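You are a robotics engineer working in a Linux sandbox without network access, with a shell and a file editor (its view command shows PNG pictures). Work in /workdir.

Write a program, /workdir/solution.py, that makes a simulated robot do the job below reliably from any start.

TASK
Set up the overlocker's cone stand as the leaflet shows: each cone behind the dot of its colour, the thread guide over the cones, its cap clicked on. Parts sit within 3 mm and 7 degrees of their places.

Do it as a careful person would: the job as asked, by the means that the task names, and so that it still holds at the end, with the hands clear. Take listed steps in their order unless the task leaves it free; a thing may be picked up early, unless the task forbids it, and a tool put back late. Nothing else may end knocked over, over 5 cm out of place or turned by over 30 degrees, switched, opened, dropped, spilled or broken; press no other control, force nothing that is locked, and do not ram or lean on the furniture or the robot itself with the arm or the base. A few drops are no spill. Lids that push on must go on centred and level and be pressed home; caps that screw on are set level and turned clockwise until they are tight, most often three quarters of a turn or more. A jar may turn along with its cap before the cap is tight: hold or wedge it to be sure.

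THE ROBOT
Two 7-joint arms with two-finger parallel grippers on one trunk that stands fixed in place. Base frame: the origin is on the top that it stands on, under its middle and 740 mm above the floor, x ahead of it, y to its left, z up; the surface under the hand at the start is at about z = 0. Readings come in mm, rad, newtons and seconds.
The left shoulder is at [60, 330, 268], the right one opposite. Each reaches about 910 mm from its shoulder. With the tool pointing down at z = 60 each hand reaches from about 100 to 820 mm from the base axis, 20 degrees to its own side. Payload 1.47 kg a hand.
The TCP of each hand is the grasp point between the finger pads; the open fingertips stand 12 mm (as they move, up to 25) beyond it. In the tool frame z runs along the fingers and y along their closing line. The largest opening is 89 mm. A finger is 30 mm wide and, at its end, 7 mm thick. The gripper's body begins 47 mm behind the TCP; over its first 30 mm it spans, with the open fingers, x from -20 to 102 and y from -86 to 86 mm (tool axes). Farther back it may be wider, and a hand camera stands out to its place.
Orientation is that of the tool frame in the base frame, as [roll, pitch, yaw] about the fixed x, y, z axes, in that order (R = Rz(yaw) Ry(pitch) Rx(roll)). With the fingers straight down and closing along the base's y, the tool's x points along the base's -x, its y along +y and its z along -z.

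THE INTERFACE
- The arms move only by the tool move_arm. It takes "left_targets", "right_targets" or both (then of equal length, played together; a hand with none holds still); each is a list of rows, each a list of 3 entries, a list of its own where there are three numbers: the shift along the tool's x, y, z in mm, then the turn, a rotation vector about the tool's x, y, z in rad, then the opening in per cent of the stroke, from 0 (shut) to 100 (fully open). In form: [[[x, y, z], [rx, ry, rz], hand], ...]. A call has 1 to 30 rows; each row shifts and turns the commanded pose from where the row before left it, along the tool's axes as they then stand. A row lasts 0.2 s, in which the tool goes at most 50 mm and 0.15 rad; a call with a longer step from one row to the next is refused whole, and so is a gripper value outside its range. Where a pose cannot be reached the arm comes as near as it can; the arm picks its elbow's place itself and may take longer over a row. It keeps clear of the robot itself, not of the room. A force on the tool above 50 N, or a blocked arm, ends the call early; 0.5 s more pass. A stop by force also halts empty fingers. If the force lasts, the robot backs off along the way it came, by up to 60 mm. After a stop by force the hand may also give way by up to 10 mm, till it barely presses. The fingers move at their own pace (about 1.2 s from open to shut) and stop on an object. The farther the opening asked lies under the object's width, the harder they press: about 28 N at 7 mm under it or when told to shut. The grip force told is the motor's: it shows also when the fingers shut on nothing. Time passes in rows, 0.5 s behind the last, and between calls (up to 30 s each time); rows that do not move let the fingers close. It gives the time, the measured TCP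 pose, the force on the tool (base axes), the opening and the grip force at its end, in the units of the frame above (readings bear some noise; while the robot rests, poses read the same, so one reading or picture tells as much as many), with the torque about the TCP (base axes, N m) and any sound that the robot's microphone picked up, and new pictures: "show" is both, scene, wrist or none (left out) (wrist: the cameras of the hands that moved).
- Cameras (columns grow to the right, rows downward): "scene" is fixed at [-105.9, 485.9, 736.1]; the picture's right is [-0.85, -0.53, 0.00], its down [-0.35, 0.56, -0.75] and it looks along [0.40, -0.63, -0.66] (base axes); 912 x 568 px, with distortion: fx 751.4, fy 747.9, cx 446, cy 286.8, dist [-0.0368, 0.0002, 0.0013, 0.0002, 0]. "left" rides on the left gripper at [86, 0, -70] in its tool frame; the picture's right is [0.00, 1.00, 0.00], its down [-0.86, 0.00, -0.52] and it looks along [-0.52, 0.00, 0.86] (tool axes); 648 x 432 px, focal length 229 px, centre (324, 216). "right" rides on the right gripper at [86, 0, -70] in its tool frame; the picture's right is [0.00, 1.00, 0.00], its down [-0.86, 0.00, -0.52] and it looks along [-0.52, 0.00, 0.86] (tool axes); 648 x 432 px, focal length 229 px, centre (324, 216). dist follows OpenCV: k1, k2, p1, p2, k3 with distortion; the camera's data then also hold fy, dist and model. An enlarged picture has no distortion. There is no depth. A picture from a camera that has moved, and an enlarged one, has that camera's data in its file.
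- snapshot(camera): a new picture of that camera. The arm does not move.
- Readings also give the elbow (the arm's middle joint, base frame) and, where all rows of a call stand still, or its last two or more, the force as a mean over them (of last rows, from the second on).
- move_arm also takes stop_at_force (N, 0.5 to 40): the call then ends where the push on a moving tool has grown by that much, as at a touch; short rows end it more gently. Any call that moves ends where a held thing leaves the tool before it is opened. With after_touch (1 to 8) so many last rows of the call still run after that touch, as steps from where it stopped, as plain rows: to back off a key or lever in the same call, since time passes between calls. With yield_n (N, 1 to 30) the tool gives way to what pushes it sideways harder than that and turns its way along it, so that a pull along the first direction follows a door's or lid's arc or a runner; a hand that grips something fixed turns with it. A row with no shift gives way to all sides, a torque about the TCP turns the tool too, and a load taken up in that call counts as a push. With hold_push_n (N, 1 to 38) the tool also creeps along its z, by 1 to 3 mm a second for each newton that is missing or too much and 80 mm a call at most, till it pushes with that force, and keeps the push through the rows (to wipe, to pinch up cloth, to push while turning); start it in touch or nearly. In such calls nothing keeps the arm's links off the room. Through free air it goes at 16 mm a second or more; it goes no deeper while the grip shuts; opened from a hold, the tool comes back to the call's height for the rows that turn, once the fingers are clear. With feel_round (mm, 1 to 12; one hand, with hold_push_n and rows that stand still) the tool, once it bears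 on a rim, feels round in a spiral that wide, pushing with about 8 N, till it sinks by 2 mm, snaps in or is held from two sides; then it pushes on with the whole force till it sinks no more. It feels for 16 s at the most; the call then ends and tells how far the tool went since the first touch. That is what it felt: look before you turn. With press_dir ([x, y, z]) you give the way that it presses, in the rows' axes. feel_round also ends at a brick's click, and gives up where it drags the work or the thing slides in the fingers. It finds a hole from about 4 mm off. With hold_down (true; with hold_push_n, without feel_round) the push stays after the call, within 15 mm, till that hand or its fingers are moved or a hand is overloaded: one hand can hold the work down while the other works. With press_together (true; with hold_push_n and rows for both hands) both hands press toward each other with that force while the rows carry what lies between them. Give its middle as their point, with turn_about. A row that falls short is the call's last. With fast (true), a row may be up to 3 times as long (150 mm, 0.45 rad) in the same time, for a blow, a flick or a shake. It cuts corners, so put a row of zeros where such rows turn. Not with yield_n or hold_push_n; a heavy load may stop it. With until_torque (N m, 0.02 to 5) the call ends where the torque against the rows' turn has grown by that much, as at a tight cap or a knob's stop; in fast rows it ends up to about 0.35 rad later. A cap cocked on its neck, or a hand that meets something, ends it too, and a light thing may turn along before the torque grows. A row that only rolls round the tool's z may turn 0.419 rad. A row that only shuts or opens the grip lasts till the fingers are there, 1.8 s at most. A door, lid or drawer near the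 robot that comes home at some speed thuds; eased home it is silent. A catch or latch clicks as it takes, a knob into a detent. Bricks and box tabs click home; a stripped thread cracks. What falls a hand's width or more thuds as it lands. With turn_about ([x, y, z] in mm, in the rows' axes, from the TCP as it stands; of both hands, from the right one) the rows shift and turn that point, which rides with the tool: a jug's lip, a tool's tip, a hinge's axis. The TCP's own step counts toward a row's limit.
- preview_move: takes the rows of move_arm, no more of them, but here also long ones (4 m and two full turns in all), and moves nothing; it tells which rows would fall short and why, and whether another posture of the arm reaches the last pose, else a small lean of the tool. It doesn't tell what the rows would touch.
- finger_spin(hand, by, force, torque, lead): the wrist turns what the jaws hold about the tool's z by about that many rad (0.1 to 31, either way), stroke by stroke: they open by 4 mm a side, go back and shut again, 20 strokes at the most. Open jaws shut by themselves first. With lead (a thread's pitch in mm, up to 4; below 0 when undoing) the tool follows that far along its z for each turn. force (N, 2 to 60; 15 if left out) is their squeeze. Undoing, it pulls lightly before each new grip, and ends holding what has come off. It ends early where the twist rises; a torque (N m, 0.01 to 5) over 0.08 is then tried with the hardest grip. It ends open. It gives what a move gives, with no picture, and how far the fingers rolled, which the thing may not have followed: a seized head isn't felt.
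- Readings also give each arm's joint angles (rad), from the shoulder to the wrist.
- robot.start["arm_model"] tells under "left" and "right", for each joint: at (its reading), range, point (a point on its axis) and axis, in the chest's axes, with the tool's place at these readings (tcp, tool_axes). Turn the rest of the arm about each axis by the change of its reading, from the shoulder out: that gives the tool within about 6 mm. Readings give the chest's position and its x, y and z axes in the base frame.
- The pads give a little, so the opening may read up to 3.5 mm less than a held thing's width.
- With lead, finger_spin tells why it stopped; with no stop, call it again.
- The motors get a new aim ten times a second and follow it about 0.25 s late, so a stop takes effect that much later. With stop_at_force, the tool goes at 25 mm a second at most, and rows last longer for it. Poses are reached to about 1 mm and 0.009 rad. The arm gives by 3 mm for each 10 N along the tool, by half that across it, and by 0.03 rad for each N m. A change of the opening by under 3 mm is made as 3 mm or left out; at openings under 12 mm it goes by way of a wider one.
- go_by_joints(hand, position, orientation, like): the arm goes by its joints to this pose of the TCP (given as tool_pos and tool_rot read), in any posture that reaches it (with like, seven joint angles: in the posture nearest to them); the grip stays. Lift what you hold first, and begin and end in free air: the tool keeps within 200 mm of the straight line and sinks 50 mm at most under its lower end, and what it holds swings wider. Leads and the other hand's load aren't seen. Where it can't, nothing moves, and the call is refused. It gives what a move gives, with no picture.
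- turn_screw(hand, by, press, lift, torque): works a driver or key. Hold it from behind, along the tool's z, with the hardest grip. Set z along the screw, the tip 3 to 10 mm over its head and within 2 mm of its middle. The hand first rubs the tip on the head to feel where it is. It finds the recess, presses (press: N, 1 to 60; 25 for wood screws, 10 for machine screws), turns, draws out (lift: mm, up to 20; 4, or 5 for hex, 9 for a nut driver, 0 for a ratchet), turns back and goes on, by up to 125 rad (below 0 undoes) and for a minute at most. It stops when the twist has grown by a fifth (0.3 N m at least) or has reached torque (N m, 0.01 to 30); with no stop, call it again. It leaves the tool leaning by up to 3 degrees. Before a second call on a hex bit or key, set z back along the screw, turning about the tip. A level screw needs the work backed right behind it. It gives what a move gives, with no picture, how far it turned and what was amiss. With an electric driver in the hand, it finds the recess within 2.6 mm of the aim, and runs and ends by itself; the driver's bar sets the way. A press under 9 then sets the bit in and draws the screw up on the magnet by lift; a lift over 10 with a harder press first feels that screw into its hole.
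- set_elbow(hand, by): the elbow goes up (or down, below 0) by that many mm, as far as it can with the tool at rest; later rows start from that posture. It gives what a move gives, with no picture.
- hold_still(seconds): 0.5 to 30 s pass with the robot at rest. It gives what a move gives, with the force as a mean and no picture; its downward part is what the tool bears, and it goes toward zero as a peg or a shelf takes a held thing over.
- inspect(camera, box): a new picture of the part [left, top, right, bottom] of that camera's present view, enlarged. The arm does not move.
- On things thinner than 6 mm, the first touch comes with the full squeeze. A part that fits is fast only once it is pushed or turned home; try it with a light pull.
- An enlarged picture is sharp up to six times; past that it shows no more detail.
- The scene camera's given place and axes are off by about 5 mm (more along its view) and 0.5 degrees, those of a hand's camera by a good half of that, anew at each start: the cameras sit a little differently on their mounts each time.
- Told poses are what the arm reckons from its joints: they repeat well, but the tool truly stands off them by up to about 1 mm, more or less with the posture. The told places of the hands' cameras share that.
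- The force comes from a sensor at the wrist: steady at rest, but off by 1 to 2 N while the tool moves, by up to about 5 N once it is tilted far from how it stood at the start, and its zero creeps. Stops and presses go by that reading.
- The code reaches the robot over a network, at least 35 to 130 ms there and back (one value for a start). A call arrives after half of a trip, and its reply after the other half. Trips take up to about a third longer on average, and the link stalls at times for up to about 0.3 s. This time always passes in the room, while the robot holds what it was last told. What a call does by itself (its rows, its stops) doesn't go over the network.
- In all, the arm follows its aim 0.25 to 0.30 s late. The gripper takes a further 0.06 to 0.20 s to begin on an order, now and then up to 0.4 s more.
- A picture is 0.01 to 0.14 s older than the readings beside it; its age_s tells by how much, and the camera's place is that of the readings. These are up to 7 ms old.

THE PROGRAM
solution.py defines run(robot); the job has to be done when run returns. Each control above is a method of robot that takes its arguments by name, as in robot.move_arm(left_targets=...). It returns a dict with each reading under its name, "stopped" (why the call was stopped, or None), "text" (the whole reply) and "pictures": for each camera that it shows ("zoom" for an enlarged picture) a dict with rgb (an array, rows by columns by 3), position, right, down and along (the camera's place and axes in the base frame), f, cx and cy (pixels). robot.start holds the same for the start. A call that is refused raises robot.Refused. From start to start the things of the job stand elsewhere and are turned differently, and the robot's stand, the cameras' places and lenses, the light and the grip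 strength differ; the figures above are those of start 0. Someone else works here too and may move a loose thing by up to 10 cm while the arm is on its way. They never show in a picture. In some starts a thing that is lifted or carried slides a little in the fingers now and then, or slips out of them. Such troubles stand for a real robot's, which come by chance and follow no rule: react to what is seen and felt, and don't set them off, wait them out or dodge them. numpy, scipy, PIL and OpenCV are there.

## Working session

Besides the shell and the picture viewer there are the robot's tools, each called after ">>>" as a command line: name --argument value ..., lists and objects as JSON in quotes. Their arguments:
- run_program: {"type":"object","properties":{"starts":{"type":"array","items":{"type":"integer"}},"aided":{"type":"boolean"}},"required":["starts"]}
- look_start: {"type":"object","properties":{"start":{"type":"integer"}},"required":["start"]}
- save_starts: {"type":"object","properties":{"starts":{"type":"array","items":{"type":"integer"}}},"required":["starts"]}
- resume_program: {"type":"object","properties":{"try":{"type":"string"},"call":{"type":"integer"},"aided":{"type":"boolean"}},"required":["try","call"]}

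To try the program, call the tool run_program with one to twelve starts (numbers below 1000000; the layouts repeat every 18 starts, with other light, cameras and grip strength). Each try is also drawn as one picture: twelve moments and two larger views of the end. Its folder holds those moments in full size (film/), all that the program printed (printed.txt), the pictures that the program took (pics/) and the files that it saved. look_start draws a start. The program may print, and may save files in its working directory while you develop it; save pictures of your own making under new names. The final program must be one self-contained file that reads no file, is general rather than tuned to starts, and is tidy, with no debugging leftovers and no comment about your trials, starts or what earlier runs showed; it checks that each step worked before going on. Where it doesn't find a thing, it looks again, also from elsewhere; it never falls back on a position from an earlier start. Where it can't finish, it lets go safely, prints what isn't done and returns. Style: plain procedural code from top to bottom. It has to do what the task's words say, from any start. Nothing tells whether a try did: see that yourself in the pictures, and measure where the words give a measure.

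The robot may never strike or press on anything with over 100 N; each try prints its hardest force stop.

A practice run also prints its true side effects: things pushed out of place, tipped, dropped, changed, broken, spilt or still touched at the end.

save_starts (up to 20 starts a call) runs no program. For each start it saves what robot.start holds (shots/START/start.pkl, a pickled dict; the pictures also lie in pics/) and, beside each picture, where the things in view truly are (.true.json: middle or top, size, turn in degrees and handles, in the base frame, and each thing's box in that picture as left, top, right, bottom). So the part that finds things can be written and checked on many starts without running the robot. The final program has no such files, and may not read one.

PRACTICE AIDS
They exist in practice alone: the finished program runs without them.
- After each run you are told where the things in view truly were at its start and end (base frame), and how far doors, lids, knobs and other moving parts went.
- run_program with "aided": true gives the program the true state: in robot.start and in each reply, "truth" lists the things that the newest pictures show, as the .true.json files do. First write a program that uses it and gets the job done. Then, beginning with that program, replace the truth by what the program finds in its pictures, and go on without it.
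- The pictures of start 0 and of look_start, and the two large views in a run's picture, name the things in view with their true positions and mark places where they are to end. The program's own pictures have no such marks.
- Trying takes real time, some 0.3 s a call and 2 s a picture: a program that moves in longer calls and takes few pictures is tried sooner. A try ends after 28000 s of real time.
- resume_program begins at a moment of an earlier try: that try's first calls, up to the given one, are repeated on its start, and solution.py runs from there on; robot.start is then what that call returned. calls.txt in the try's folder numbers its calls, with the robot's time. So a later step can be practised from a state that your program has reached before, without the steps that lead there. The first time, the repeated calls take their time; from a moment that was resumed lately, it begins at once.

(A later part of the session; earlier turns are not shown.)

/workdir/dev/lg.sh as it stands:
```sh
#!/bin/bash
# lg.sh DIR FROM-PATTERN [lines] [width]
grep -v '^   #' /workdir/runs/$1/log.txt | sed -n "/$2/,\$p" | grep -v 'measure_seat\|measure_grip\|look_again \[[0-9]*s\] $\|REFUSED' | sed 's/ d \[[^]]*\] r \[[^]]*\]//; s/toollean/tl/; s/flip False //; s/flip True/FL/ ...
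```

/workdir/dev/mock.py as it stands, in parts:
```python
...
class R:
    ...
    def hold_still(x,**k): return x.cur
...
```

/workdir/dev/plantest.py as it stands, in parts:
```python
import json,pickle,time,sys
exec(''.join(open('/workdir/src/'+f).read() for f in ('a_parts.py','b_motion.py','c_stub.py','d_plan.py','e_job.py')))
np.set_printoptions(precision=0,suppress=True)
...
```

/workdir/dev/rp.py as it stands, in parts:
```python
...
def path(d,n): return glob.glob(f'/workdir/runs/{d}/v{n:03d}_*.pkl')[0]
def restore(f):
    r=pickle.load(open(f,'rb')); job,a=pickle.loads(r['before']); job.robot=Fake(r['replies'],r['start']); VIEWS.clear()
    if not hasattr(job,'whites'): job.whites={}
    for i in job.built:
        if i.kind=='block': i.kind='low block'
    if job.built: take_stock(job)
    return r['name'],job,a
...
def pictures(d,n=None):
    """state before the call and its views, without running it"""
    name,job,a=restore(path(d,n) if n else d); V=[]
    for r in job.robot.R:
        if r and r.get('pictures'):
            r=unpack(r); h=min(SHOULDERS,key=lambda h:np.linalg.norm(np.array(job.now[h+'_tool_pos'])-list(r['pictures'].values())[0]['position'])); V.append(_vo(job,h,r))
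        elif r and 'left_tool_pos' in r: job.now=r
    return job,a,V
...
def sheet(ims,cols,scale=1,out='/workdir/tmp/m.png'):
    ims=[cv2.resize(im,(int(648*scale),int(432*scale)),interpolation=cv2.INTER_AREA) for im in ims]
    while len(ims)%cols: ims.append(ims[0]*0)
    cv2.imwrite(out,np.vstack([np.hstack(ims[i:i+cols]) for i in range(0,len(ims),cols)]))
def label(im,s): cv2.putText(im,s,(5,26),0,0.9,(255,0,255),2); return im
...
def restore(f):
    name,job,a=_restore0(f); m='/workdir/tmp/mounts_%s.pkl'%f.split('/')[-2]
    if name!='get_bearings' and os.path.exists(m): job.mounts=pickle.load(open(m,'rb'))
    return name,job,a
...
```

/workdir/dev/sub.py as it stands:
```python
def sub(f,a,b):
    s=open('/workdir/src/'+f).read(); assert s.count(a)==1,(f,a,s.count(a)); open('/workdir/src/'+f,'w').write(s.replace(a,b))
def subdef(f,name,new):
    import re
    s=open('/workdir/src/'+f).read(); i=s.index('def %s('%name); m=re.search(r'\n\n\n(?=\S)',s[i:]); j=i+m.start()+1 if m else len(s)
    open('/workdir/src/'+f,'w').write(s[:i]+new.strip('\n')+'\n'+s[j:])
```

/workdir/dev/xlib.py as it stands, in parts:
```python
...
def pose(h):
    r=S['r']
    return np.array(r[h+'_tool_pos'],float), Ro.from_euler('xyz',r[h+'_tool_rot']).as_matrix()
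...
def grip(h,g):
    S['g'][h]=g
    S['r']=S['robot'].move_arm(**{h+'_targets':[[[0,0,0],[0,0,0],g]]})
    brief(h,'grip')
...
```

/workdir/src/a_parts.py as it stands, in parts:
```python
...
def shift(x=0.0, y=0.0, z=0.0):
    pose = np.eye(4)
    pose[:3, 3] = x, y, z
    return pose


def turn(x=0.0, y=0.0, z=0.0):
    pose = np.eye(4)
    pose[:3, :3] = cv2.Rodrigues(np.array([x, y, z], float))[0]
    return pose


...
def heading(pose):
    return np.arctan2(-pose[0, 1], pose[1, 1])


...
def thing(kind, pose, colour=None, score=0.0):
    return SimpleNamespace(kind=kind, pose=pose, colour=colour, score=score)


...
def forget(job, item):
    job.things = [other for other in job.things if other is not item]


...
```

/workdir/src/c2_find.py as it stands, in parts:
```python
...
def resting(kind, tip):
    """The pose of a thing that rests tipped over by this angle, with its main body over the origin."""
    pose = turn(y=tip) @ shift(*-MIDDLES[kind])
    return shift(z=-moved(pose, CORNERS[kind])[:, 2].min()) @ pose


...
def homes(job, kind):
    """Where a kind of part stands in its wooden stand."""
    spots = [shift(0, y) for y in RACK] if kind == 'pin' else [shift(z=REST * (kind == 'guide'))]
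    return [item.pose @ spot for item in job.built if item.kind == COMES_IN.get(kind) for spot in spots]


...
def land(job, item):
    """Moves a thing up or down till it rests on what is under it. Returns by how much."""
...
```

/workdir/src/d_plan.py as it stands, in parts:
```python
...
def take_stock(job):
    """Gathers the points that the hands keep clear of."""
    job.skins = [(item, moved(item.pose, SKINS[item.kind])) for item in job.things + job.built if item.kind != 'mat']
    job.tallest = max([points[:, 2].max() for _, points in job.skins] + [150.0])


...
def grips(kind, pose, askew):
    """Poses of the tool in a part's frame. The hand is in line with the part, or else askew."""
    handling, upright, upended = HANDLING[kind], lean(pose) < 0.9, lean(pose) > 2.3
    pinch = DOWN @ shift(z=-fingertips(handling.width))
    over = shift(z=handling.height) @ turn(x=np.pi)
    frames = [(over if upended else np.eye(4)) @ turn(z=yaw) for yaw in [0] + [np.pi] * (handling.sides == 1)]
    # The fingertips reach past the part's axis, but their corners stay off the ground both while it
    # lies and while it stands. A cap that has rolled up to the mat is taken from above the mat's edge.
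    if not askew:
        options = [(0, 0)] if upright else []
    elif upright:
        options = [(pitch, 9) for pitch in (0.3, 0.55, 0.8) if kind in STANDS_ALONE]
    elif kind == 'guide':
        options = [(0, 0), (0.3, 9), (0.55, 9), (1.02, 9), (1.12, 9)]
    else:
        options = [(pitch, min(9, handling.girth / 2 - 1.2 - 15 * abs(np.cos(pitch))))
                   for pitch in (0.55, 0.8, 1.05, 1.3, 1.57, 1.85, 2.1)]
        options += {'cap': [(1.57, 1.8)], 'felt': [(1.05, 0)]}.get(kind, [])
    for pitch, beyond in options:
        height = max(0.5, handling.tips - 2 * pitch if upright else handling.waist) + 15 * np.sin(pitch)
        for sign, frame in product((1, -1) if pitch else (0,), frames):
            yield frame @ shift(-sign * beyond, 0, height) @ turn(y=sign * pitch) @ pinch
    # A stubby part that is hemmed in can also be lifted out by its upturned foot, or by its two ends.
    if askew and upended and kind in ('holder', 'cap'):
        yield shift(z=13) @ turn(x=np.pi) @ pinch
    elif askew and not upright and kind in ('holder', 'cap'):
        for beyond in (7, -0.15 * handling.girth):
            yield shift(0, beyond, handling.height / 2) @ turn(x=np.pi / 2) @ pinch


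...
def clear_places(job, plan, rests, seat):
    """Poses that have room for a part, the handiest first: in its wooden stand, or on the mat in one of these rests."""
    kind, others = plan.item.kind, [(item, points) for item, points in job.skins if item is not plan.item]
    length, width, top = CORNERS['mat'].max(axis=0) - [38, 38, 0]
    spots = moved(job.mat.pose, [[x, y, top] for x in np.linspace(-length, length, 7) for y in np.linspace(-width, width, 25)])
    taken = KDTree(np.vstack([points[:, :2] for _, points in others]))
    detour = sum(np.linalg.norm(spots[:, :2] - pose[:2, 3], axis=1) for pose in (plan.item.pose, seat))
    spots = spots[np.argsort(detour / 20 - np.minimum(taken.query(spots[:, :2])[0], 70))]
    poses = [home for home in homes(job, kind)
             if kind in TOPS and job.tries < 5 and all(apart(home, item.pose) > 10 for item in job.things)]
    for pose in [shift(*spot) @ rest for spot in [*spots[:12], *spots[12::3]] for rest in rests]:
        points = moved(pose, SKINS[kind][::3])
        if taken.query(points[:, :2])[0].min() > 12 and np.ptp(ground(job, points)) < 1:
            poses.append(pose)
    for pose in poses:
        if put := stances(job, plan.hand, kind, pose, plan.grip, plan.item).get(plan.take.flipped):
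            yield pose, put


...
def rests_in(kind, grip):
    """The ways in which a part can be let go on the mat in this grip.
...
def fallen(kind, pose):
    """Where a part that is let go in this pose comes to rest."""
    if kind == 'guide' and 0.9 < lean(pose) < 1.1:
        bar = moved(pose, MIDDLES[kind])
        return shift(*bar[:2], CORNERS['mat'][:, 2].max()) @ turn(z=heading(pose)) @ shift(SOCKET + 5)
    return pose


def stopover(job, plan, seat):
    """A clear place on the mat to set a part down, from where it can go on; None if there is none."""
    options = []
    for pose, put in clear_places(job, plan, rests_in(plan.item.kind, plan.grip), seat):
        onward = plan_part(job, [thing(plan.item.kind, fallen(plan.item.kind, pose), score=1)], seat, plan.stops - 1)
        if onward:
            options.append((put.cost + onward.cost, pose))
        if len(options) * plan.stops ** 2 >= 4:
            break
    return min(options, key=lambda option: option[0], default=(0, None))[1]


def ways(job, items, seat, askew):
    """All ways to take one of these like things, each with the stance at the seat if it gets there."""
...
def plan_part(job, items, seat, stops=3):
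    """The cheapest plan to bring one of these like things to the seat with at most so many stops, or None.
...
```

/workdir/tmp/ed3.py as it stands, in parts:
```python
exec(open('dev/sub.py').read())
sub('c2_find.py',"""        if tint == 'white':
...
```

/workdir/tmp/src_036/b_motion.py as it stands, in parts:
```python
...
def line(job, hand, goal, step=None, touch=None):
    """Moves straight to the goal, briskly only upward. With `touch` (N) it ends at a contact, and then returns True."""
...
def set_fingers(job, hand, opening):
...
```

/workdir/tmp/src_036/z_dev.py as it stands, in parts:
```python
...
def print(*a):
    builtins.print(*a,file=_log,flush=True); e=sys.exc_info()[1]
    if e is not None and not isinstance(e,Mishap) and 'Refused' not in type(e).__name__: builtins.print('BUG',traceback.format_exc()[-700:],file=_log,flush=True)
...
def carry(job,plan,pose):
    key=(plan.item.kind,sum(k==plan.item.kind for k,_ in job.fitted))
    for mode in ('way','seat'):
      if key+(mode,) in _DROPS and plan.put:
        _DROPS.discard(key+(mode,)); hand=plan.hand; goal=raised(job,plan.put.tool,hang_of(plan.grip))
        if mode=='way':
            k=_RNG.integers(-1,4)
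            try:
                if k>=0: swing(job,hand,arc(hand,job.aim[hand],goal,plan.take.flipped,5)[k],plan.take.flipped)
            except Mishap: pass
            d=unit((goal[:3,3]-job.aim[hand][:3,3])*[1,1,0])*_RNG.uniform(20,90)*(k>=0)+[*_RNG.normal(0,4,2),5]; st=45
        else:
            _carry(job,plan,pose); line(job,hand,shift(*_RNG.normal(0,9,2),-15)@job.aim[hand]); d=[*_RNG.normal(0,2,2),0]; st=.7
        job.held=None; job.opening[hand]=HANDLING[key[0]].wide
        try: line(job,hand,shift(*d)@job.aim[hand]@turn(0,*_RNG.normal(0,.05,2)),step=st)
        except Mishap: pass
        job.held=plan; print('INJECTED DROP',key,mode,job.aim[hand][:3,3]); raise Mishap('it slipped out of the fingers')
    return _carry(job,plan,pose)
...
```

```bash
cd /workdir; export OMP_NUM_THREADS=1 OPENBLAS_NUM_THREADS=1; cat > tmp/e.py <<'E'
exec(open('dev/sub.py').read())
sub('d_plan.py',"[*spots[:12], *spots[12::3]]","[*spots[:12], *spots[12::1 if kind == 'guide' else 3]]")
E
python tmp/e.py; cat > dev/t_guide.py <<'E'
exec(open('/workdir/dev/rp.py').read())
import re
def one(d):
    L=open(f'runs/{d}/log.txt').read()
    m=re.search(r'== guide.*?v(\d+) loose',L,re.S)
    if not m: return d+' -'
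    name,job,a=restore(path(d,int(m.group(1)))); job.things=[t for t in job.things if t.kind!='guide']; job.barred=[]; base=list(job.things)
    rng=np.random.default_rng(1); home=homes(job,'guide')[0]; out=[]; t0=time.time()
    for k in range(8):
        job.things=list(base)
        while 1:
            up=k>=6
            it=thing('guide',shift(*home[:2,3]+rng.uniform([-80,-90],[55,90]),9)@turn(z=rng.normal(0,.35)+np.pi*rng.integers(2)*up)@resting('guide',0 if up else np.pi),score=.6)
            land(job,it)
            if it.pose[2,3]<(24 if up else 36): break
        s=''
        for j in range(5):
            job.things.append(it); take_stock(job); p=plan_part(job,[it],job.seat)
            if not p: s+='X(%.0f,%.0f,%.1f)'%(*(it.pose-home)[:2,3],heading(it.pose)); break
            s+=p.hand[0]+str(p.stops)
            if p.put: break
            forget(job,it); it=thing('guide',fallen('guide',p.stop),score=.6)
        out.append(s)
    return '%s %s %.0fs'%(d,' '.join(out),time.time()-t0)
if __name__=='__main__':
    from multiprocessing import Pool
    with Pool(3) as p:
        for r in p.map(one,sys.argv[1:],1): print(r)
E
time python dev/t_guide.py $(cd runs; ls -d 034_start16[0-4] 035_* 036_*)
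```

```text
034_start160 -
034_start161 -
034_start162 -
034_start163 -
034_start164 -
035_start166 -
035_start167 -
035_start168 -
035_start169 -
035_start170 -
035_start171 -
035_start176 -
035_start183 -
036_start172 -
036_start173 -
036_start174 -
036_start175 -
036_start177 -
036_start178 -
036_start179 -
036_start181 -
real	0m0.420s
user	0m0.372s
sys	0m0.046s
```

```bash
cd /workdir; export OMP_NUM_THREADS=1 OPENBLAS_NUM_THREADS=1; grep -A400 "== guide" runs/035_start166/log.txt | grep -v "#" | head -8; sed -i "s/v(\\\\d+) loose/v(\\\\d+) measure_loose/" dev/t_guide.py;  time python dev/t_guide.py $(cd runs; ls -d 034_start16[0-4] 035_* 036_*)
```

```text
== guide 0 real 1282 cpu 130
 take guide(385,-200,26) s0.57 right cost 14 flip False put toollean 0.01 pitch 0.00 
  v132 look_again [0s] 
  v133 measure_loose [0s] guide(388,-201,26) s0.70 d [ 2.9 -0.2  0. ] r [0.4 0.5 1.1] True
  v134 measure_grip [0s] d [ 1.7 -0.2 -2.3] r [ 0.  -0.   0.1] s0.64
  v135 measure_seat [0s] d [-0.2  0.2 -0. ] r [-0.2  0.2  0.1] s['0.63']
  v136 sits [0s] guide(250,-200,243) L0.11 s0.68 d [-7.1  0.  -0.2] r [  0.3 -11.2  -0.4] True
== cap 0 real 1327 cpu 131
034_start160 X(-87,-4,-0.2) r2l1l0 r2l1l0 r2l1l0 X(-103,-43,0.0) X(-89,-20,0.4) l0 r0 13s
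034_start161 X(-87,-4,-0.2) r2l1r0 r2r1r0 r2r1r0 X(-103,-43,0.0) X(-89,-20,0.4) r0 r0 10s
034_start162 r2l1r0 r2X(-36,361,-2.4) r2X(-36,361,-2.4) r2l1r0 X(-103,-43,0.0) X(-89,-20,0.4) r0 r0 196s
034_start163 X(-87,-4,-0.2) r2r2r1r0 r2r1r0 r2l1r0 X(-103,-43,0.0) X(-89,-20,0.4) r0 r0 36s
034_start164 r2l1l0 r2l1l0 r2l1l0 r2l1l0 X(-103,-43,0.0) X(-89,-20,0.4) r0 r0 18s
035_start166 X(-87,-4,-0.2) r2r1r0 r2r1r0 r2r1r0 X(-103,-43,0.0) X(-89,-20,0.4) r0 r0 25s
035_start167 r2l1r0 r2l1r0 r2l1r0 r2l1r0 X(-103,-43,0.0) X(-89,-20,0.4) r0 r0 10s
035_start168 r2l1l0 l2r1r0 l2r1r0 r2l1l0 X(-103,-43,0.0) X(-89,-20,0.4) l0 l0 29s
035_start169 X(-87,-4,-0.2) r2l1r0 r2l1r0 r2l1r0 X(-103,-43,0.0) X(-89,-20,0.4) r0 r0 10s
035_start170 X(-87,-4,-0.2) r2r1r0 r2r1r0 r2r1r0 X(-103,-43,0.0) X(-89,-20,0.4) r0 r0 13s
035_start171 r2r1r0 r2l1r0 r2r1r0 r2r1r0 X(-103,-43,0.0) X(-89,-20,0.4) r0 r0 13s
035_start176 r2X(-36,361,-2.4) r2X(-36,361,-2.4) r2l1l0 r2X(-36,361,-2.4) X(-103,-43,0.0) X(-89,-20,0.4) l0 r0 188s
035_start183 X(-87,-4,-0.2) r2r1r0 r2r1r0 r2r1r0 X(-103,-43,0.0) X(-89,-20,0.4) r0 r0 13s
036_start172 r2l1r0 r2l1r0 r2r1r0 r2r1r0 X(-103,-43,0.0) X(-89,-20,0.4) r0 r0 14s
036_start173 l2r1r0 l2l1l0 l2l1l0 l2r1r0 X(-103,-43,0.0) X(-89,-20,0.4) l0 l0 8s
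036_start174 r2r1r0 r2r1r0 r2r1r0 r2r1r0 X(-103,-43,0.0) X(-89,-20,0.4) r0 r0 16s
036_start175 r2l1r0 r2l1r0 r2l1r0 r2l1r0 X(-103,-43,0.0) X(-89,-20,0.4) r0 r0 11s
036_start177 X(-87,-4,-0.2) r2r1r0 r2r1r0 r2r1r0 X(-103,-43,0.0) X(-89,-20,0.4) l0 r0 22s
036_start178 r2l1l0 r2l1l0 r2l1l0 r2l1l0 X(-103,-43,0.0) X(-89,-20,0.4) l0 r0 17s
036_start179 r2r1r0 r2l1r0 r2r1r0 r2r1r0 X(-103,-43,0.0) X(-89,-20,0.4) r0 r0 13s
036_start181 X(-87,-4,-0.2) r2r2r1r0 r2r1r0 r2l1r0 X(-103,-43,0.0) X(-89,-20,0.4) r0 r0 25s
real	4m33.400s
user	6m28.527s
sys	1m42.554s
```

```bash
cd /workdir; export OMP_NUM_THREADS=1 OPENBLAS_NUM_THREADS=1; cat > tmp/e.py <<'E'
exec(open('dev/sub.py').read())
subdef('d_plan.py','stopover','''def stopover(job, plan, seat):
    """A clear place on the mat to set a part down, from where it can go on; None if there is none."""
    kind, skins, options = plan.item.kind, job.skins, []
    job.skins = [(item, points) for item, points in skins if item is not plan.item]
    for pose, put in clear_places(job, plan, rests_in(kind, plan.grip), seat):
        onward = plan_part(job, [thing(kind, fallen(kind, pose), score=1)], seat, plan.stops - 1)
        if onward:
            options.append((put.cost + onward.cost, pose))
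        if len(options) * plan.stops ** 2 >= 4:
            break
    job.skins = skins
    return min(options, key=lambda option: option[0], default=(0, None))[1]
''')
sub('d_plan.py',"options = [(0, 0), (0.3, 9), (0.55, 9), (1.02, 9), (1.12, 9)]","options = [(0, 0)] + [(pitch, 9) for pitch in (0.3, 0.55, 0.78, 1.02, 1.12)]")
E
python tmp/e.py; time python dev/t_guide.py 034_start162 035_start176 036_start181
```

```text
034_start162 r2l1r0 r2l1r0 r2l1r0 r2l1r0 X(-103,-43,0.0) X(-89,-20,0.4) r0 r0 29s
035_start176 r2l1l0 r2l1l0 r2l1l0 r2l1l0 X(-103,-43,0.0) X(-89,-20,0.4) l0 r0 22s
036_start181 X(-87,-4,-0.2) r2l1r0 r2r1r0 r2l1r0 X(-103,-43,0.0) X(-89,-20,0.4) r0 r0 27s
real	0m29.660s
user	0m44.674s
sys	0m11.271s
```

```bash
cd /workdir; python - <<'E'
s=open('src/z_dev.py').read()
s=s.replace("k=_RNG.integers(-1,4)\n","k=_RNG.integers(-1,4) if key[0]!='guide' else -1\n")
s=s.replace("""+[*_RNG.normal(0,4,2),5]; st=45
""","""+[*_RNG.normal(0,4,2),5]; st=45
            if key[0]=='guide':
                line(job,hand,shift(_RNG.uniform(-15,15),_RNG.uniform(-30,30),-_RNG.uniform(40,160))@job.aim[hand]@turn(0,-_RNG.uniform(0,.7)*np.sign(plan.grip[0,0]),_RNG.normal(0,.1)))
                job.held=None; set_fingers(job,hand,23.5); job.robot.hold_still(seconds=1)
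""")
open('src/z_dev.py','w').write(s)
E
./build.sh dev 'LIMIT=600; STEPS[:]=[("thick mast",0),("thin mast",0),("guide",0)]; INJECT=lambda r:{("guide",0,"way")}'
```

```text
2093 ../solution.py
```

>>> run_program --starts '[0,1,2,3,4,5,6,7]' --aided true

```text
start 0: the program ran to its end; ended at 275 s after 178 calls; force stops 0; side effects: none; picture: runs/037_start0/film.png
truly, at the start (base frame, mm): spool pin middle [182.0, 173.0, 59.0], turned -90.0 degrees; felt cushion middle [29.0, -429.0, 5.0], turned -20.0 degrees; cone holder middle [282.0, -415.0, 28.0], turned -90.0 degrees; yellow overlock cone middle [372.0, 45.0, 65.0], turned -90.0 degrees; spool pin middle [182.0, 121.0, 59.0], turned -90.0 degrees; felt cushion middle [38.0, -582.0, 5.0], turned 135.0 degrees; cone holder middle [327.0, -611.0, 28.0], turned -95.0 degrees; green overlock cone middle [272.0, 145.0, 65.0], turned -90.0 degrees; spool pin middle [182.0, 69.0, 59.0], turned -90.0 degrees; felt cushion middle [235.0, -604.0, 14.0], turned -71.0 degrees; cone holder middle [353.0, -419.0, 28.0], turned -76.0 degrees; blue overlock cone middle [372.0, 145.0, 65.0], turned -90.0 degrees; spool pin middle [182.0, 17.0, 59.0], turned -90.0 degrees; felt cushion middle [282.0, -503.0, 14.0], turned -90.0 degrees; cone holder middle [350.0, -526.0, 28.0], turned -109.0 degrees; red overlock cone middle [272.0, 45.0, 65.0], turned -90.0 degrees
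truly, at the end (base frame, mm): spool pin middle [182.0, 173.0, 59.0], turned -90.0 degrees; felt cushion middle [29.0, -429.0, 5.0], turned -20.0 degrees; cone holder middle [282.0, -415.0, 28.0], turned -90.0 degrees; yellow overlock cone middle [372.0, 45.0, 65.0], turned -90.0 degrees; spool pin middle [182.0, 121.0, 59.0], turned -90.0 degrees; felt cushion middle [38.0, -582.0, 5.0], turned 135.0 degrees; cone holder middle [327.0, -611.0, 28.0], turned -95.0 degrees; green overlock cone middle [272.0, 145.0, 65.0], turned -90.0 degrees; spool pin middle [182.0, 69.0, 59.0], turned -90.0 degrees; felt cushion middle [235.0, -604.0, 14.0], turned -71.0 degrees; cone holder middle [353.0, -419.0, 28.0], turned -76.0 degrees; blue overlock cone middle [372.0, 145.0, 65.0], turned -90.0 degrees; spool pin middle [182.0, 17.0, 59.0], turned -90.0 degrees; felt cushion middle [282.0, -503.0, 14.0], turned -90.0 degrees; cone holder middle [350.0, -526.0, 28.0], turned -109.0 degrees; red overlock cone middle [272.0, 45.0, 65.0], turned -90.0 degrees

start 1: the program ran to its end; ended at 420 s after 280 calls; force stops 0; side effects: none; picture: runs/037_start1/film.png
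truly, at the start (base frame, mm): spool pin middle [182.0, 173.0, 59.0], turned -90.0 degrees; cone holder middle [282.0, -415.0, 28.0], turned -90.0 degrees; yellow overlock cone middle [372.0, 45.0, 65.0], turned -90.0 degrees; spool pin middle [182.0, 121.0, 59.0], turned -90.0 degrees; felt cushion middle [190.0, -503.0, 14.0], turned -90.0 degrees; cone holder middle [276.0, -621.0, 28.0], turned -75.0 degrees; green overlock cone middle [272.0, 145.0, 65.0], turned -90.0 degrees; spool pin middle [182.0, 69.0, 59.0], turned -90.0 degrees; cone holder middle [390.0, -382.0, 28.0], turned -23.0 degrees; blue overlock cone middle [383.0, 143.0, 65.0], turned -63.0 degrees; spool pin middle [182.0, 17.0, 59.0], turned -90.0 degrees; felt cushion middle [314.0, -515.0, 14.0], turned 109.0 degrees; cone holder middle [414.0, -514.0, 28.0], turned -49.0 degrees; red overlock cone middle [272.0, 45.0, 65.0], turned -90.0 degrees; thick mast middle [357.0, -35.0, 92.0], turned -90.0 degrees; thin mast middle [307.0, -355.0, 66.0], turned -90.0 degrees
truly, at the end (base frame, mm): spool pin middle [182.0, 173.0, 59.0], turned -90.0 degrees; felt cushion middle [170.0, -639.0, 12.0], turned 140.0 degrees; cone holder middle [282.0, -415.0, 28.0], turned -90.0 degrees; yellow overlock cone middle [372.0, 45.0, 65.0], turned -90.0 degrees; spool pin middle [182.0, 121.0, 59.0], turned -90.0 degrees; felt cushion middle [190.0, -503.0, 14.0], turned -90.0 degrees; cone holder middle [276.0, -621.0, 28.0], turned -75.0 degrees; green overlock cone middle [272.0, 145.0, 65.0], turned -90.0 degrees; spool pin middle [182.0, 69.0, 59.0], turned -90.0 degrees; felt cushion middle [11.0, -532.0, 5.0], turned 82.0 degrees; cone holder middle [390.0, -382.0, 28.0], turned -23.0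 degrees; blue overlock cone middle [383.0, 143.0, 65.0], turned -63.0 degrees; spool pin middle [182.0, 17.0, 59.0], turned -90.0 degrees; felt cushion middle [314.0, -515.0, 14.0], turned 109.0 degrees; cone holder middle [414.0, -514.0, 28.0], turned -49.0 degrees; red overlock cone middle [272.0, 45.0, 65.0], turned -90.0 degrees

start 2: the program ran to its end; ended at 529 s after 322 calls; force stops 0; side effects: none; picture: runs/037_start2/film.png
truly, at the start (base frame, mm): spool pin middle [232.0, 323.0, 59.0], turned -90.0 degrees; cone holder middle [332.0, -265.0, 28.0], turned -90.0 degrees; yellow overlock cone middle [422.0, 195.0, 65.0], turned -90.0 degrees; spool pin middle [232.0, 271.0, 59.0], turned -90.0 degrees; cone holder middle [347.0, -450.0, 28.0], turned 148.0 degrees; green overlock cone middle [307.0, 289.0, 65.0], turned -173.0 degrees; spool pin middle [232.0, 219.0, 59.0], turned -90.0 degrees; felt cushion middle [260.0, -462.0, 14.0], turned 77.0 degrees; cone holder middle [401.0, -283.0, 28.0], turned -123.0 degrees; blue overlock cone middle [422.0, 295.0, 65.0], turned -90.0 degrees; spool pin middle [232.0, 167.0, 59.0], turned -90.0 degrees; felt cushion middle [332.0, -353.0, 14.0], turned -90.0 degrees; cone holder middle [468.0, -299.0, 28.0], turned 89.0 degrees; red overlock cone middle [322.0, 195.0, 65.0], turned -90.0 degrees; thick mast middle [407.0, 115.0, 92.0], turned -90.0 degrees; thin mast middle [357.0, -205.0, 66.0], turned -90.0 degrees
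truly, at the end (base frame, mm): spool pin middle [232.0, 323.0, 59.0], turned -90.0 degrees; felt cushion middle [201.0, -264.0, 14.0], turned -123.0 degrees; cone holder middle [332.0, -265.0, 28.0], turned -90.0 degrees; yellow overlock cone middle [422.0, 195.0, 65.0], turned -90.0 degrees; spool pin middle [232.0, 271.0, 59.0], turned -90.0 degrees; felt cushion middle [72.0, -427.0, 5.0], turned -59.0 degrees; cone holder middle [347.0, -450.0, 28.0], turned 148.0 degrees; green overlock cone middle [307.0, 289.0, 65.0], turned -173.0 degrees; spool pin middle [232.0, 219.0, 59.0], turned -90.0 degrees; felt cushion middle [260.0, -462.0, 14.0], turned 77.0 degrees; cone holder middle [401.0, -283.0, 28.0], turned -123.0 degrees; blue overlock cone middle [422.0, 295.0, 65.0], turned -90.0 degrees; spool pin middle [232.0, 167.0, 59.0], turned -90.0 degrees; felt cushion middle [332.0, -353.0, 14.0], turned -90.0 degrees; cone holder middle [468.0, -299.0, 28.0], turned 89.0 degrees; red overlock cone middle [322.0, 195.0, 65.0], turned -90.0 degrees

start 3: the program ran to its end; ended at 477 s after 303 calls; force stops 0; side effects: none; picture: runs/037_start3/film.png
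truly, at the start (base frame, mm): spool pin middle [232.0, 173.0, 59.0], turned -90.0 degrees; felt cushion middle [253.0, -477.0, 14.0], turned -4.0 degrees; cone holder middle [326.0, -431.0, 28.0], turned -76.0 degrees; yellow overlock cone middle [422.0, 45.0, 65.0], turned -90.0 degrees; spool pin middle [232.0, 121.0, 59.0], turned -90.0 degrees; felt cushion middle [126.0, -497.0, 5.0], turned -77.0 degrees; cone holder middle [332.0, -591.0, 28.0], turned -90.0 degrees; green overlock cone middle [322.0, 145.0, 65.0], turned -90.0 degrees; spool pin middle [232.0, 69.0, 59.0], turned -90.0 degrees; felt cushion middle [109.0, -623.0, 5.0], turned 19.0 degrees; cone holder middle [404.0, -428.0, 28.0], turned 45.0 degrees; blue overlock cone middle [422.0, 145.0, 65.0], turned -90.0 degrees; spool pin middle [232.0, 17.0, 59.0], turned -90.0 degrees; felt cushion middle [332.0, -503.0, 14.0], turned -90.0 degrees; cone holder middle [400.0, -528.0, 28.0], turned -68.0 degrees; red overlock cone middle [322.0, 45.0, 65.0], turned -90.0 degrees
truly, at the end (base frame, mm): spool pin middle [232.0, 173.0, 59.0], turned -90.0 degrees; felt cushion middle [253.0, -477.0, 14.0], turned -4.0 degrees; cone holder middle [326.0, -431.0, 28.0], turned -76.0 degrees; yellow overlock cone middle [422.0, 45.0, 65.0], turned -90.0 degrees; spool pin middle [232.0, 121.0, 59.0], turned -90.0 degrees; felt cushion middle [126.0, -497.0, 5.0], turned -77.0 degrees; cone holder middle [332.0, -591.0, 28.0], turned -90.0 degrees; green overlock cone middle [322.0, 145.0, 65.0], turned -90.0 degrees; spool pin middle [232.0, 69.0, 59.0], turned -90.0 degrees; felt cushion middle [109.0, -623.0, 5.0], turned 19.0 degrees; cone holder middle [404.0, -428.0, 28.0], turned 45.0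 degrees; blue overlock cone middle [422.0, 145.0, 65.0], turned -90.0 degrees; spool pin middle [232.0, 17.0, 59.0], turned -90.0 degrees; felt cushion middle [332.0, -503.0, 14.0], turned -90.0 degrees; cone holder middle [400.0, -528.0, 28.0], turned -68.0 degrees; red overlock cone middle [322.0, 45.0, 65.0], turned -90.0 degrees

start 4: the program ran to its end; ended at 504 s after 318 calls; force stops 0; side effects: none; picture: runs/037_start4/film.png
truly, at the start (base frame, mm): spool pin middle [232.0, 173.0, 59.0], turned -90.0 degrees; felt cushion middle [235.0, -445.0, 14.0], turned 106.0 degrees; cone holder middle [329.0, -436.0, 28.0], turned 113.0 degrees; yellow overlock cone middle [422.0, 45.0, 65.0], turned -90.0 degrees; spool pin middle [232.0, 121.0, 59.0], turned -90.0 degrees; cone holder middle [371.0, -597.0, 28.0], turned -26.0 degrees; green overlock cone middle [322.0, 145.0, 65.0], turned -90.0 degrees; spool pin middle [232.0, 69.0, 59.0], turned -90.0 degrees; felt cushion middle [251.0, -528.0, 14.0], turned -153.0 degrees; cone holder middle [406.0, -438.0, 28.0], turned -163.0 degrees; blue overlock cone middle [422.0, 145.0, 65.0], turned -90.0 degrees; spool pin middle [232.0, 17.0, 59.0], turned -90.0 degrees; felt cushion middle [346.0, -510.0, 14.0], turned 15.0 degrees; cone holder middle [484.0, -617.0, 25.0], turned -88.0 degrees; red overlock cone middle [322.0, 45.0, 65.0], turned -90.0 degrees; thick mast middle [407.0, -35.0, 92.0], turned -90.0 degrees
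truly, at the end (base frame, mm): spool pin middle [232.0, 173.0, 59.0], turned -90.0 degrees; felt cushion middle [235.0, -445.0, 14.0], turned 106.0 degrees; cone holder middle [329.0, -436.0, 28.0], turned 113.0 degrees; yellow overlock cone middle [422.0, 45.0, 65.0], turned -90.0 degrees; spool pin middle [232.0, 121.0, 59.0], turned -90.0 degrees; felt cushion middle [109.0, -513.0, 5.0], turned -170.0 degrees; cone holder middle [371.0, -597.0, 28.0], turned -26.0 degrees; green overlock cone middle [322.0, 145.0, 65.0], turned -90.0 degrees; spool pin middle [232.0, 69.0, 59.0], turned -90.0 degrees; felt cushion middle [251.0, -528.0, 14.0], turned -153.0 degrees; cone holder middle [406.0, -438.0, 28.0], turned -163.0 degrees; blue overlock cone middle [422.0, 145.0, 65.0], turned -90.0 degrees; spool pin middle [232.0, 17.0, 59.0], turned -90.0 degrees; felt cushion middle [346.0, -510.0, 14.0], turned 15.0 degrees; cone holder middle [484.0, -617.0, 25.0], turned -88.0 degrees; red overlock cone middle [322.0, 45.0, 65.0], turned -90.0 degrees

start 5: the program ran to its end; ended at 257 s after 178 calls; force stops 0; side effects: none; picture: runs/037_start5/film.png
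truly, at the start (base frame, mm): spool pin middle [232.0, 173.0, 59.0], turned -90.0 degrees; felt cushion middle [115.0, -435.0, 5.0], turned 23.0 degrees; cone holder middle [312.0, -435.0, 28.0], turned 71.0 degrees; yellow overlock cone middle [408.0, 34.0, 65.0], turned -123.0 degrees; spool pin middle [232.0, 121.0, 59.0], turned -90.0 degrees; felt cushion middle [239.0, -612.0, 14.0], turned 158.0 degrees; cone holder middle [332.0, -591.0, 28.0], turned -90.0 degrees; green overlock cone middle [322.0, 145.0, 65.0], turned -90.0 degrees; spool pin middle [232.0, 69.0, 59.0], turned -90.0 degrees; felt cushion middle [37.0, -571.0, 5.0], turned 167.0 degrees; cone holder middle [424.0, -391.0, 28.0], turned 176.0 degrees; blue overlock cone middle [437.0, 136.0, 65.0], turned 14.0 degrees; spool pin middle [232.0, 17.0, 59.0], turned -90.0 degrees; felt cushion middle [350.0, -523.0, 14.0], turned -77.0 degrees; cone holder middle [415.0, -639.0, 26.0], turned 83.0 degrees; red overlock cone middle [322.0, 45.0, 65.0], turned -90.0 degrees
truly, at the end (base frame, mm): spool pin middle [232.0, 173.0, 59.0], turned -90.0 degrees; felt cushion middle [115.0, -435.0, 5.0], turned 23.0 degrees; cone holder middle [312.0, -435.0, 28.0], turned 71.0 degrees; yellow overlock cone middle [408.0, 34.0, 65.0], turned -123.0 degrees; spool pin middle [232.0, 121.0, 59.0], turned -90.0 degrees; felt cushion middle [239.0, -612.0, 14.0], turned 158.0 degrees; cone holder middle [332.0, -591.0, 28.0], turned -90.0 degrees; spool pin middle [232.0, 69.0, 59.0], turned -90.0 degrees; felt cushion middle [37.0, -571.0, 5.0], turned 167.0 degrees; cone holder middle [424.0, -391.0, 28.0], turned 176.0 degrees; blue overlock cone middle [437.0, 136.0, 65.0], turned 14.0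 degrees; spool pin middle [232.0, 17.0, 59.0], turned -90.0 degrees; felt cushion middle [350.0, -523.0, 14.0], turned -77.0 degrees; cone holder middle [415.0, -639.0, 26.0], turned 83.0 degrees; red overlock cone middle [322.0, 45.0, 65.0], turned -90.0 degrees; thick mast middle [306.0, -200.0, 100.0], turned -90.0 degrees

start 6: the program ran to its end; ended at 246 s after 177 calls; force stops 0; side effects: none; picture: runs/037_start6/film.png
truly, at the start (base frame, mm): spool pin middle [232.0, 373.0, 59.0], turned -90.0 degrees; felt cushion middle [111.0, -203.0, 5.0], turned -23.0 degrees; cone holder middle [377.0, -218.0, 28.0], turned 78.0 degrees; yellow overlock cone middle [422.0, 245.0, 65.0], turned -90.0 degrees; spool pin middle [232.0, 321.0, 59.0], turned -90.0 degrees; felt cushion middle [240.0, -303.0, 14.0], turned -90.0 degrees; cone holder middle [350.0, -329.0, 28.0], turned -143.0 degrees; green overlock cone middle [322.0, 345.0, 65.0], turned -90.0 degrees; spool pin middle [232.0, 269.0, 59.0], turned -90.0 degrees; felt cushion middle [272.0, -425.0, 14.0], turned -118.0 degrees; cone holder middle [441.0, -209.0, 28.0], turned -94.0 degrees; blue overlock cone middle [436.0, 333.0, 65.0], turned 116.0 degrees; spool pin middle [232.0, 217.0, 59.0], turned -90.0 degrees; felt cushion middle [479.0, -372.0, 12.0], turned 89.0 degrees; cone holder middle [424.0, -303.0, 28.0], turned -90.0 degrees; red overlock cone middle [322.0, 245.0, 65.0], turned -90.0 degrees
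truly, at the end (base frame, mm): spool pin middle [232.0, 373.0, 59.0], turned -90.0 degrees; felt cushion middle [111.0, -203.0, 5.0], turned -23.0 degrees; cone holder middle [377.0, -218.0, 28.0], turned 78.0 degrees; yellow overlock cone middle [422.0, 245.0, 65.0], turned -90.0 degrees; spool pin middle [232.0, 321.0, 59.0], turned -90.0 degrees; felt cushion middle [240.0, -303.0, 14.0], turned -90.0 degrees; cone holder middle [350.0, -329.0, 28.0], turned -143.0 degrees; green overlock cone middle [322.0, 345.0, 65.0], turned -90.0 degrees; spool pin middle [232.0, 269.0, 59.0], turned -90.0 degrees; felt cushion middle [272.0, -425.0, 14.0], turned -118.0 degrees; cone holder middle [441.0, -209.0, 28.0], turned -94.0 degrees; blue overlock cone middle [436.0, 333.0, 65.0], turned 116.0 degrees; spool pin middle [232.0, 217.0, 59.0], turned -90.0 degrees; felt cushion middle [479.0, -372.0, 12.0], turned 89.0 degrees; cone holder middle [424.0, -303.0, 28.0], turned -90.0 degrees; red overlock cone middle [322.0, 245.0, 65.0], turned -90.0 degrees

start 7: the program ran to its end; ended at 497 s after 318 calls; force stops 0; side effects: none; picture: runs/037_start7/film.png
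truly, at the start (base frame, mm): spool pin middle [232.0, 173.0, 59.0], turned -90.0 degrees; felt cushion middle [178.0, -425.0, 11.0], turned -57.0 degrees; cone holder middle [332.0, -415.0, 28.0], turned -90.0 degrees; yellow overlock cone middle [422.0, 45.0, 65.0], turned -90.0 degrees; spool pin middle [232.0, 121.0, 59.0], turned -90.0 degrees; felt cushion middle [146.0, -518.0, 5.0], turned -70.0 degrees; cone holder middle [321.0, -572.0, 28.0], turned -46.0 degrees; green overlock cone middle [322.0, 145.0, 65.0], turned -90.0 degrees; spool pin middle [232.0, 69.0, 59.0], turned -90.0 degrees; felt cushion middle [176.0, -621.0, 11.0], turned 134.0 degrees; cone holder middle [424.0, -415.0, 28.0], turned -90.0 degrees; blue overlock cone middle [420.0, 125.0, 65.0], turned -94.0 degrees; spool pin middle [232.0, 17.0, 59.0], turned -90.0 degrees; felt cushion middle [325.0, -489.0, 14.0], turned -156.0 degrees; cone holder middle [466.0, -546.0, 28.0], turned 105.0 degrees; red overlock cone middle [322.0, 45.0, 65.0], turned -90.0 degrees
truly, at the end (base frame, mm): spool pin middle [232.0, 173.0, 59.0], turned -90.0 degrees; felt cushion middle [178.0, -425.0, 11.0], turned -57.0 degrees; cone holder middle [332.0, -415.0, 28.0], turned -90.0 degrees; yellow overlock cone middle [422.0, 45.0, 65.0], turned -90.0 degrees; spool pin middle [232.0, 121.0, 59.0], turned -90.0 degrees; felt cushion middle [146.0, -518.0, 5.0], turned -70.0 degrees; cone holder middle [321.0, -572.0, 28.0], turned -46.0 degrees; green overlock cone middle [322.0, 145.0, 65.0], turned -90.0 degrees; spool pin middle [232.0, 69.0, 59.0], turned -90.0 degrees; felt cushion middle [176.0, -621.0, 11.0], turned 134.0 degrees; cone holder middle [424.0, -415.0, 28.0], turned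 -90.0 degrees; blue overlock cone middle [420.0, 125.0, 65.0], turned -94.0 degrees; spool pin middle [232.0, 17.0, 59.0], turned -90.0 degrees; felt cushion middle [325.0, -489.0, 14.0], turned -156.0 degrees; cone holder middle [466.0, -546.0, 28.0], turned 105.0 degrees; red overlock cone middle [322.0, 45.0, 65.0], turned -90.0 degrees
```

```bash
cd /workdir; for s in 0 1 2 3 4 5 6 7; do echo "--- $s"; dev/lg.sh 037_start$s 'INJECTED' 22 130; done
```

```text
--- 0
INJECTED DROP ('guide', 0) way [ 383.4 -208.2 257.6]
guide 1: it slipped out of the fingers
 v018 look_around [20s] +guide(334,-216,28) s0.49
 take guide(334,-216,28) s0.49 right cost 15 put tl 0.01 pitch 0.00 
 v020 loose [0s] guide(334,-217,27) s0.77 True
 v023 sits [0s] guide(201,-199,244) L0.11 s0.74 True
The cone stand is set up.
--- 1
INJECTED DROP ('guide', 0) way [ 378. -198.1 246.7]
guide 1: it slipped out of the fingers
 v018 look_around [27s] +cone/y(372,44,60) s0.65 +guide(328,-203,26) s0.42
 take guide(328,-203,26) s0.42 right cost 42 FL put tl 0.01 pitch -0.00 
 v019 look_again [6s] +guide(239,-183,46) L0.14 s0.57
 v020 loose [1s] guide(327,-202,23) L0.13 s0.70 True
 v021 survey [19s] 
 v022 survey [19s] 
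 v023 survey [12s] +guide(328,-200,25) s0.50
 take guide(328,-200,25) s0.50 left cost 34 put tl 0.01 pitch 0.00 
 v025 loose [1s] guide(327,-202,22) L0.11 s0.73 True
 v028 sits [0s] guide(200,-201,244) L0.11 s0.72 True
The cone stand is set up.
--- 2
INJECTED DROP ('guide', 0) way [435.1 -81.8 224.6]
guide 1: it slipped out of the fingers
 v018 look_around [14s] +guide(407,-79,28) L0.24 s0.70
 v019 survey [18s] +guide(405,-78,31) L0.28 s0.42
 v020 survey [22s] +guide(286,-78,39) s0.30
 take guide(286,-78,39) s0.30 left cost 36 put tl 0.02 pitch 0.00 
 v021 look_again [6s] +guide(193,-94,48) L0.16 s0.52
 v022 loose [7s] guide(289,-77,57) L0.28 s0.07 False
guide 1: it is not where it was seen
 v023 look_around [1s] 
 take guide(193,-94,48) L0.16 s0.52 right cost 14 put tl 0.16 pitch -0.00 
 v025 loose [13s] guide(189,-35,57) L0.36 s0.40 False
guide 1: it is not where it was seen
 v026 look_around [17s] +guide(406,-79,26) L0.19 s0.34
 v027 survey [26s] +guide(405,-79,17) s0.35
 v028 survey [28s] +guide(406,-79,14) s0.33
FAILED guide 0
The cone stand is set up.
--- 3
INJECTED DROP ('guide', 0) way [ 433.7 -170.1 249. ]
guide 1: it slipped out of the fingers
 v018 look_around [18s] 
 v019 survey [19s] +guide(286,-171,38) s0.35
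 take guide(286,-171,38) s0.35 left cost 36 put tl 0.01 pitch 0.00 
 v020 look_again [5s] +guide(371,-166,35) L0.12 s0.61
 v021 loose [8s] guide(276,-171,51) L0.13 s0.13 False
guide 1: it is not where it was seen
 v022 look_around [1s] 
 take guide(371,-166,35) L0.12 s0.61 right cost 20 put tl 0.12 pitch 0.00 
 v024 loose [1s] guide(376,-167,31) L0.29 s0.76 True
 v025 survey [17s] 
 v026 survey [24s] +guide(375,-167,31) L0.30 s0.65
 v027 survey [25s] 
FAILED guide 0
The cone stand is set up.
--- 4
INJECTED DROP ('guide', 0) way [ 450.6 -219.7 218.6]
guide 1: it slipped out of the fingers
 v018 look_around [28s] +cone/y(423,44,60) s0.52 +guide(413,-223,28) L0.28 s0.60
 v019 survey [23s] +guide(287,-170,36) s0.34
 take guide(287,-170,36) s0.34 left cost 38 put tl 0.00 pitch 0.00 
 v020 look_again [6s] +guide(195,-151,44) L0.19 s0.53
 v021 loose [9s] guide(293,-163,62) L0.16 s0.06 False
guide 1: it is not where it was seen
 v022 look_around [1s] 
 take guide(195,-151,44) L0.19 s0.53 right cost 13 put tl 0.19 pitch -0.00 
 v024 loose [5s] guide(186,-159,67) L0.52 s0.36 False
guide 1: it is not where it was seen
 v025 look_around [14s] +guide(411,-223,21) L0.14 s0.36
 v026 survey [15s] 
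 v027 survey [24s] +guide(413,-224,20) L0.07 s0.49
 v028 survey [16s] +guide(412,-222,25) L0.22 s0.41
FAILED guide 0
The cone stand is set up.
--- 5
INJECTED DROP ('guide', 0) way [ 447.9 -212.3 253. ]
guide 1: it slipped out of the fingers
 v018 look_around [16s] +cone/y(408,33,60) s0.69 +guide(407,-201,27) s0.51
 take guide(407,-201,27) s0.51 right cost 17 put tl 0.01 pitch 0.00 
 v020 loose [0s] guide(408,-201,26) s0.77 True
 v023 sits [0s] guide(251,-200,244) L0.10 s0.71 True
The cone stand is set up.
--- 6
INJECTED DROP ('guide', 0) way [438.7 2.1 280.7]
guide 1: it slipped out of the fingers
 v018 look_around [1s] +guide(382,1,26) s0.39
 take guide(382,1,26) s0.39 left cost 28 put tl 0.01 pitch 0.00 
 v020 loose [0s] guide(382,1,26) s0.79 True
 v023 sits [0s] guide(251,-0,244) L0.10 s0.72 True
The cone stand is set up.
--- 7
INJECTED DROP ('guide', 0) way [ 433.8 -226.1 271.2]
guide 1: it slipped out of the fingers
 v018 look_around [20s] +guide(370,-219,33) L0.17 s0.48
 take guide(370,-219,33) L0.17 s0.48 right cost 24 put tl 0.17 pitch 0.00 
 v020 loose [1s] guide(372,-220,34) L0.33 s0.65 True
 v021 survey [21s] +guide(287,-169,37) s0.35
 take guide(287,-169,37) s0.35 left cost 36 put tl 0.00 pitch 0.00 
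 v022 look_again [5s] +guide(194,-178,47) L0.13 s0.61
 v023 loose [9s] guide(298,-170,158) s0.00 False
guide 1: it is not where it was seen
 v024 look_around [1s] 
 take guide(194,-178,47) L0.13 s0.61 right cost 25 FL put tl 0.13 pitch -0.00 
 v026 loose [6s] guide(192,-177,47) L0.17 s0.42 True
 v027 survey [19s] 
 v028 survey [24s] +guide(369,-219,26) L0.16 s0.40
 v029 survey [22s] +guide(372,-214,35) L0.58 s0.36
FAILED guide 0
The cone stand is set up.
```

```bash
cd /workdir; export OMP_NUM_THREADS=1 OPENBLAS_NUM_THREADS=1; cat > tmp/a.py <<'E'
exec(open('dev/rp.py').read())
ims=[]
for d,n in [('037_start0',20),('037_start1',20),('037_start1',25),('037_start3',24),('037_start7',20),('037_start5',20),('037_start6',20)]:
    job,a,V=pictures(d,n)
    row=[label(v.rgb[...,::-1].copy(),f'{d[-1]}:{n}') for v in V[1:6]]
    while len(row)<5: row.append(row[0]*0)
    ims+=row
sheet(ims,5,0.6)
E
python tmp/a.py
```

```text
Traceback (most recent call last):
  File "/workdir/tmp/a.py", line 6, in <module>
    while len(row)<5: row.append(row[0]*0)
                                 ~~~^^^
IndexError: list index out of range
```

View /workdir/tmp/m.png

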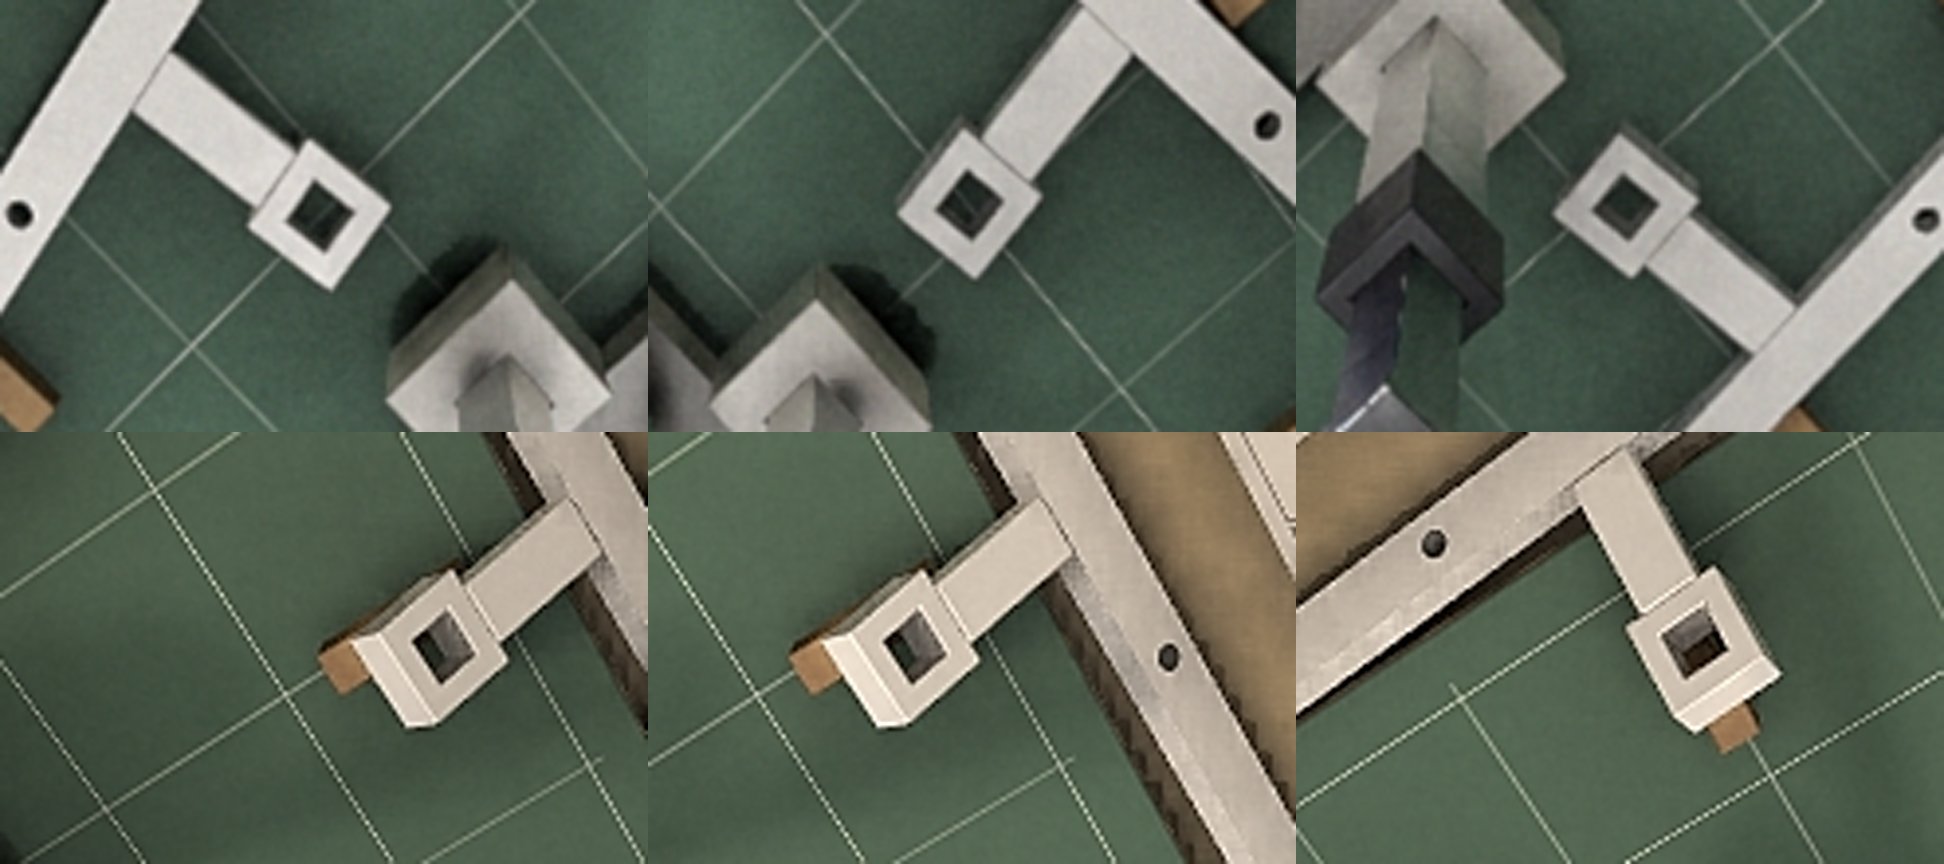

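```bash
cd /workdir; export OMP_NUM_THREADS=1 OPENBLAS_NUM_THREADS=1; sed -i 's/row.append(row\[0\]\*0)/row.append(V[0].rgb*0)/; s/,(.037_start6.,20)//' tmp/a.py; python tmp/a.py
```

```text
(no output)
```

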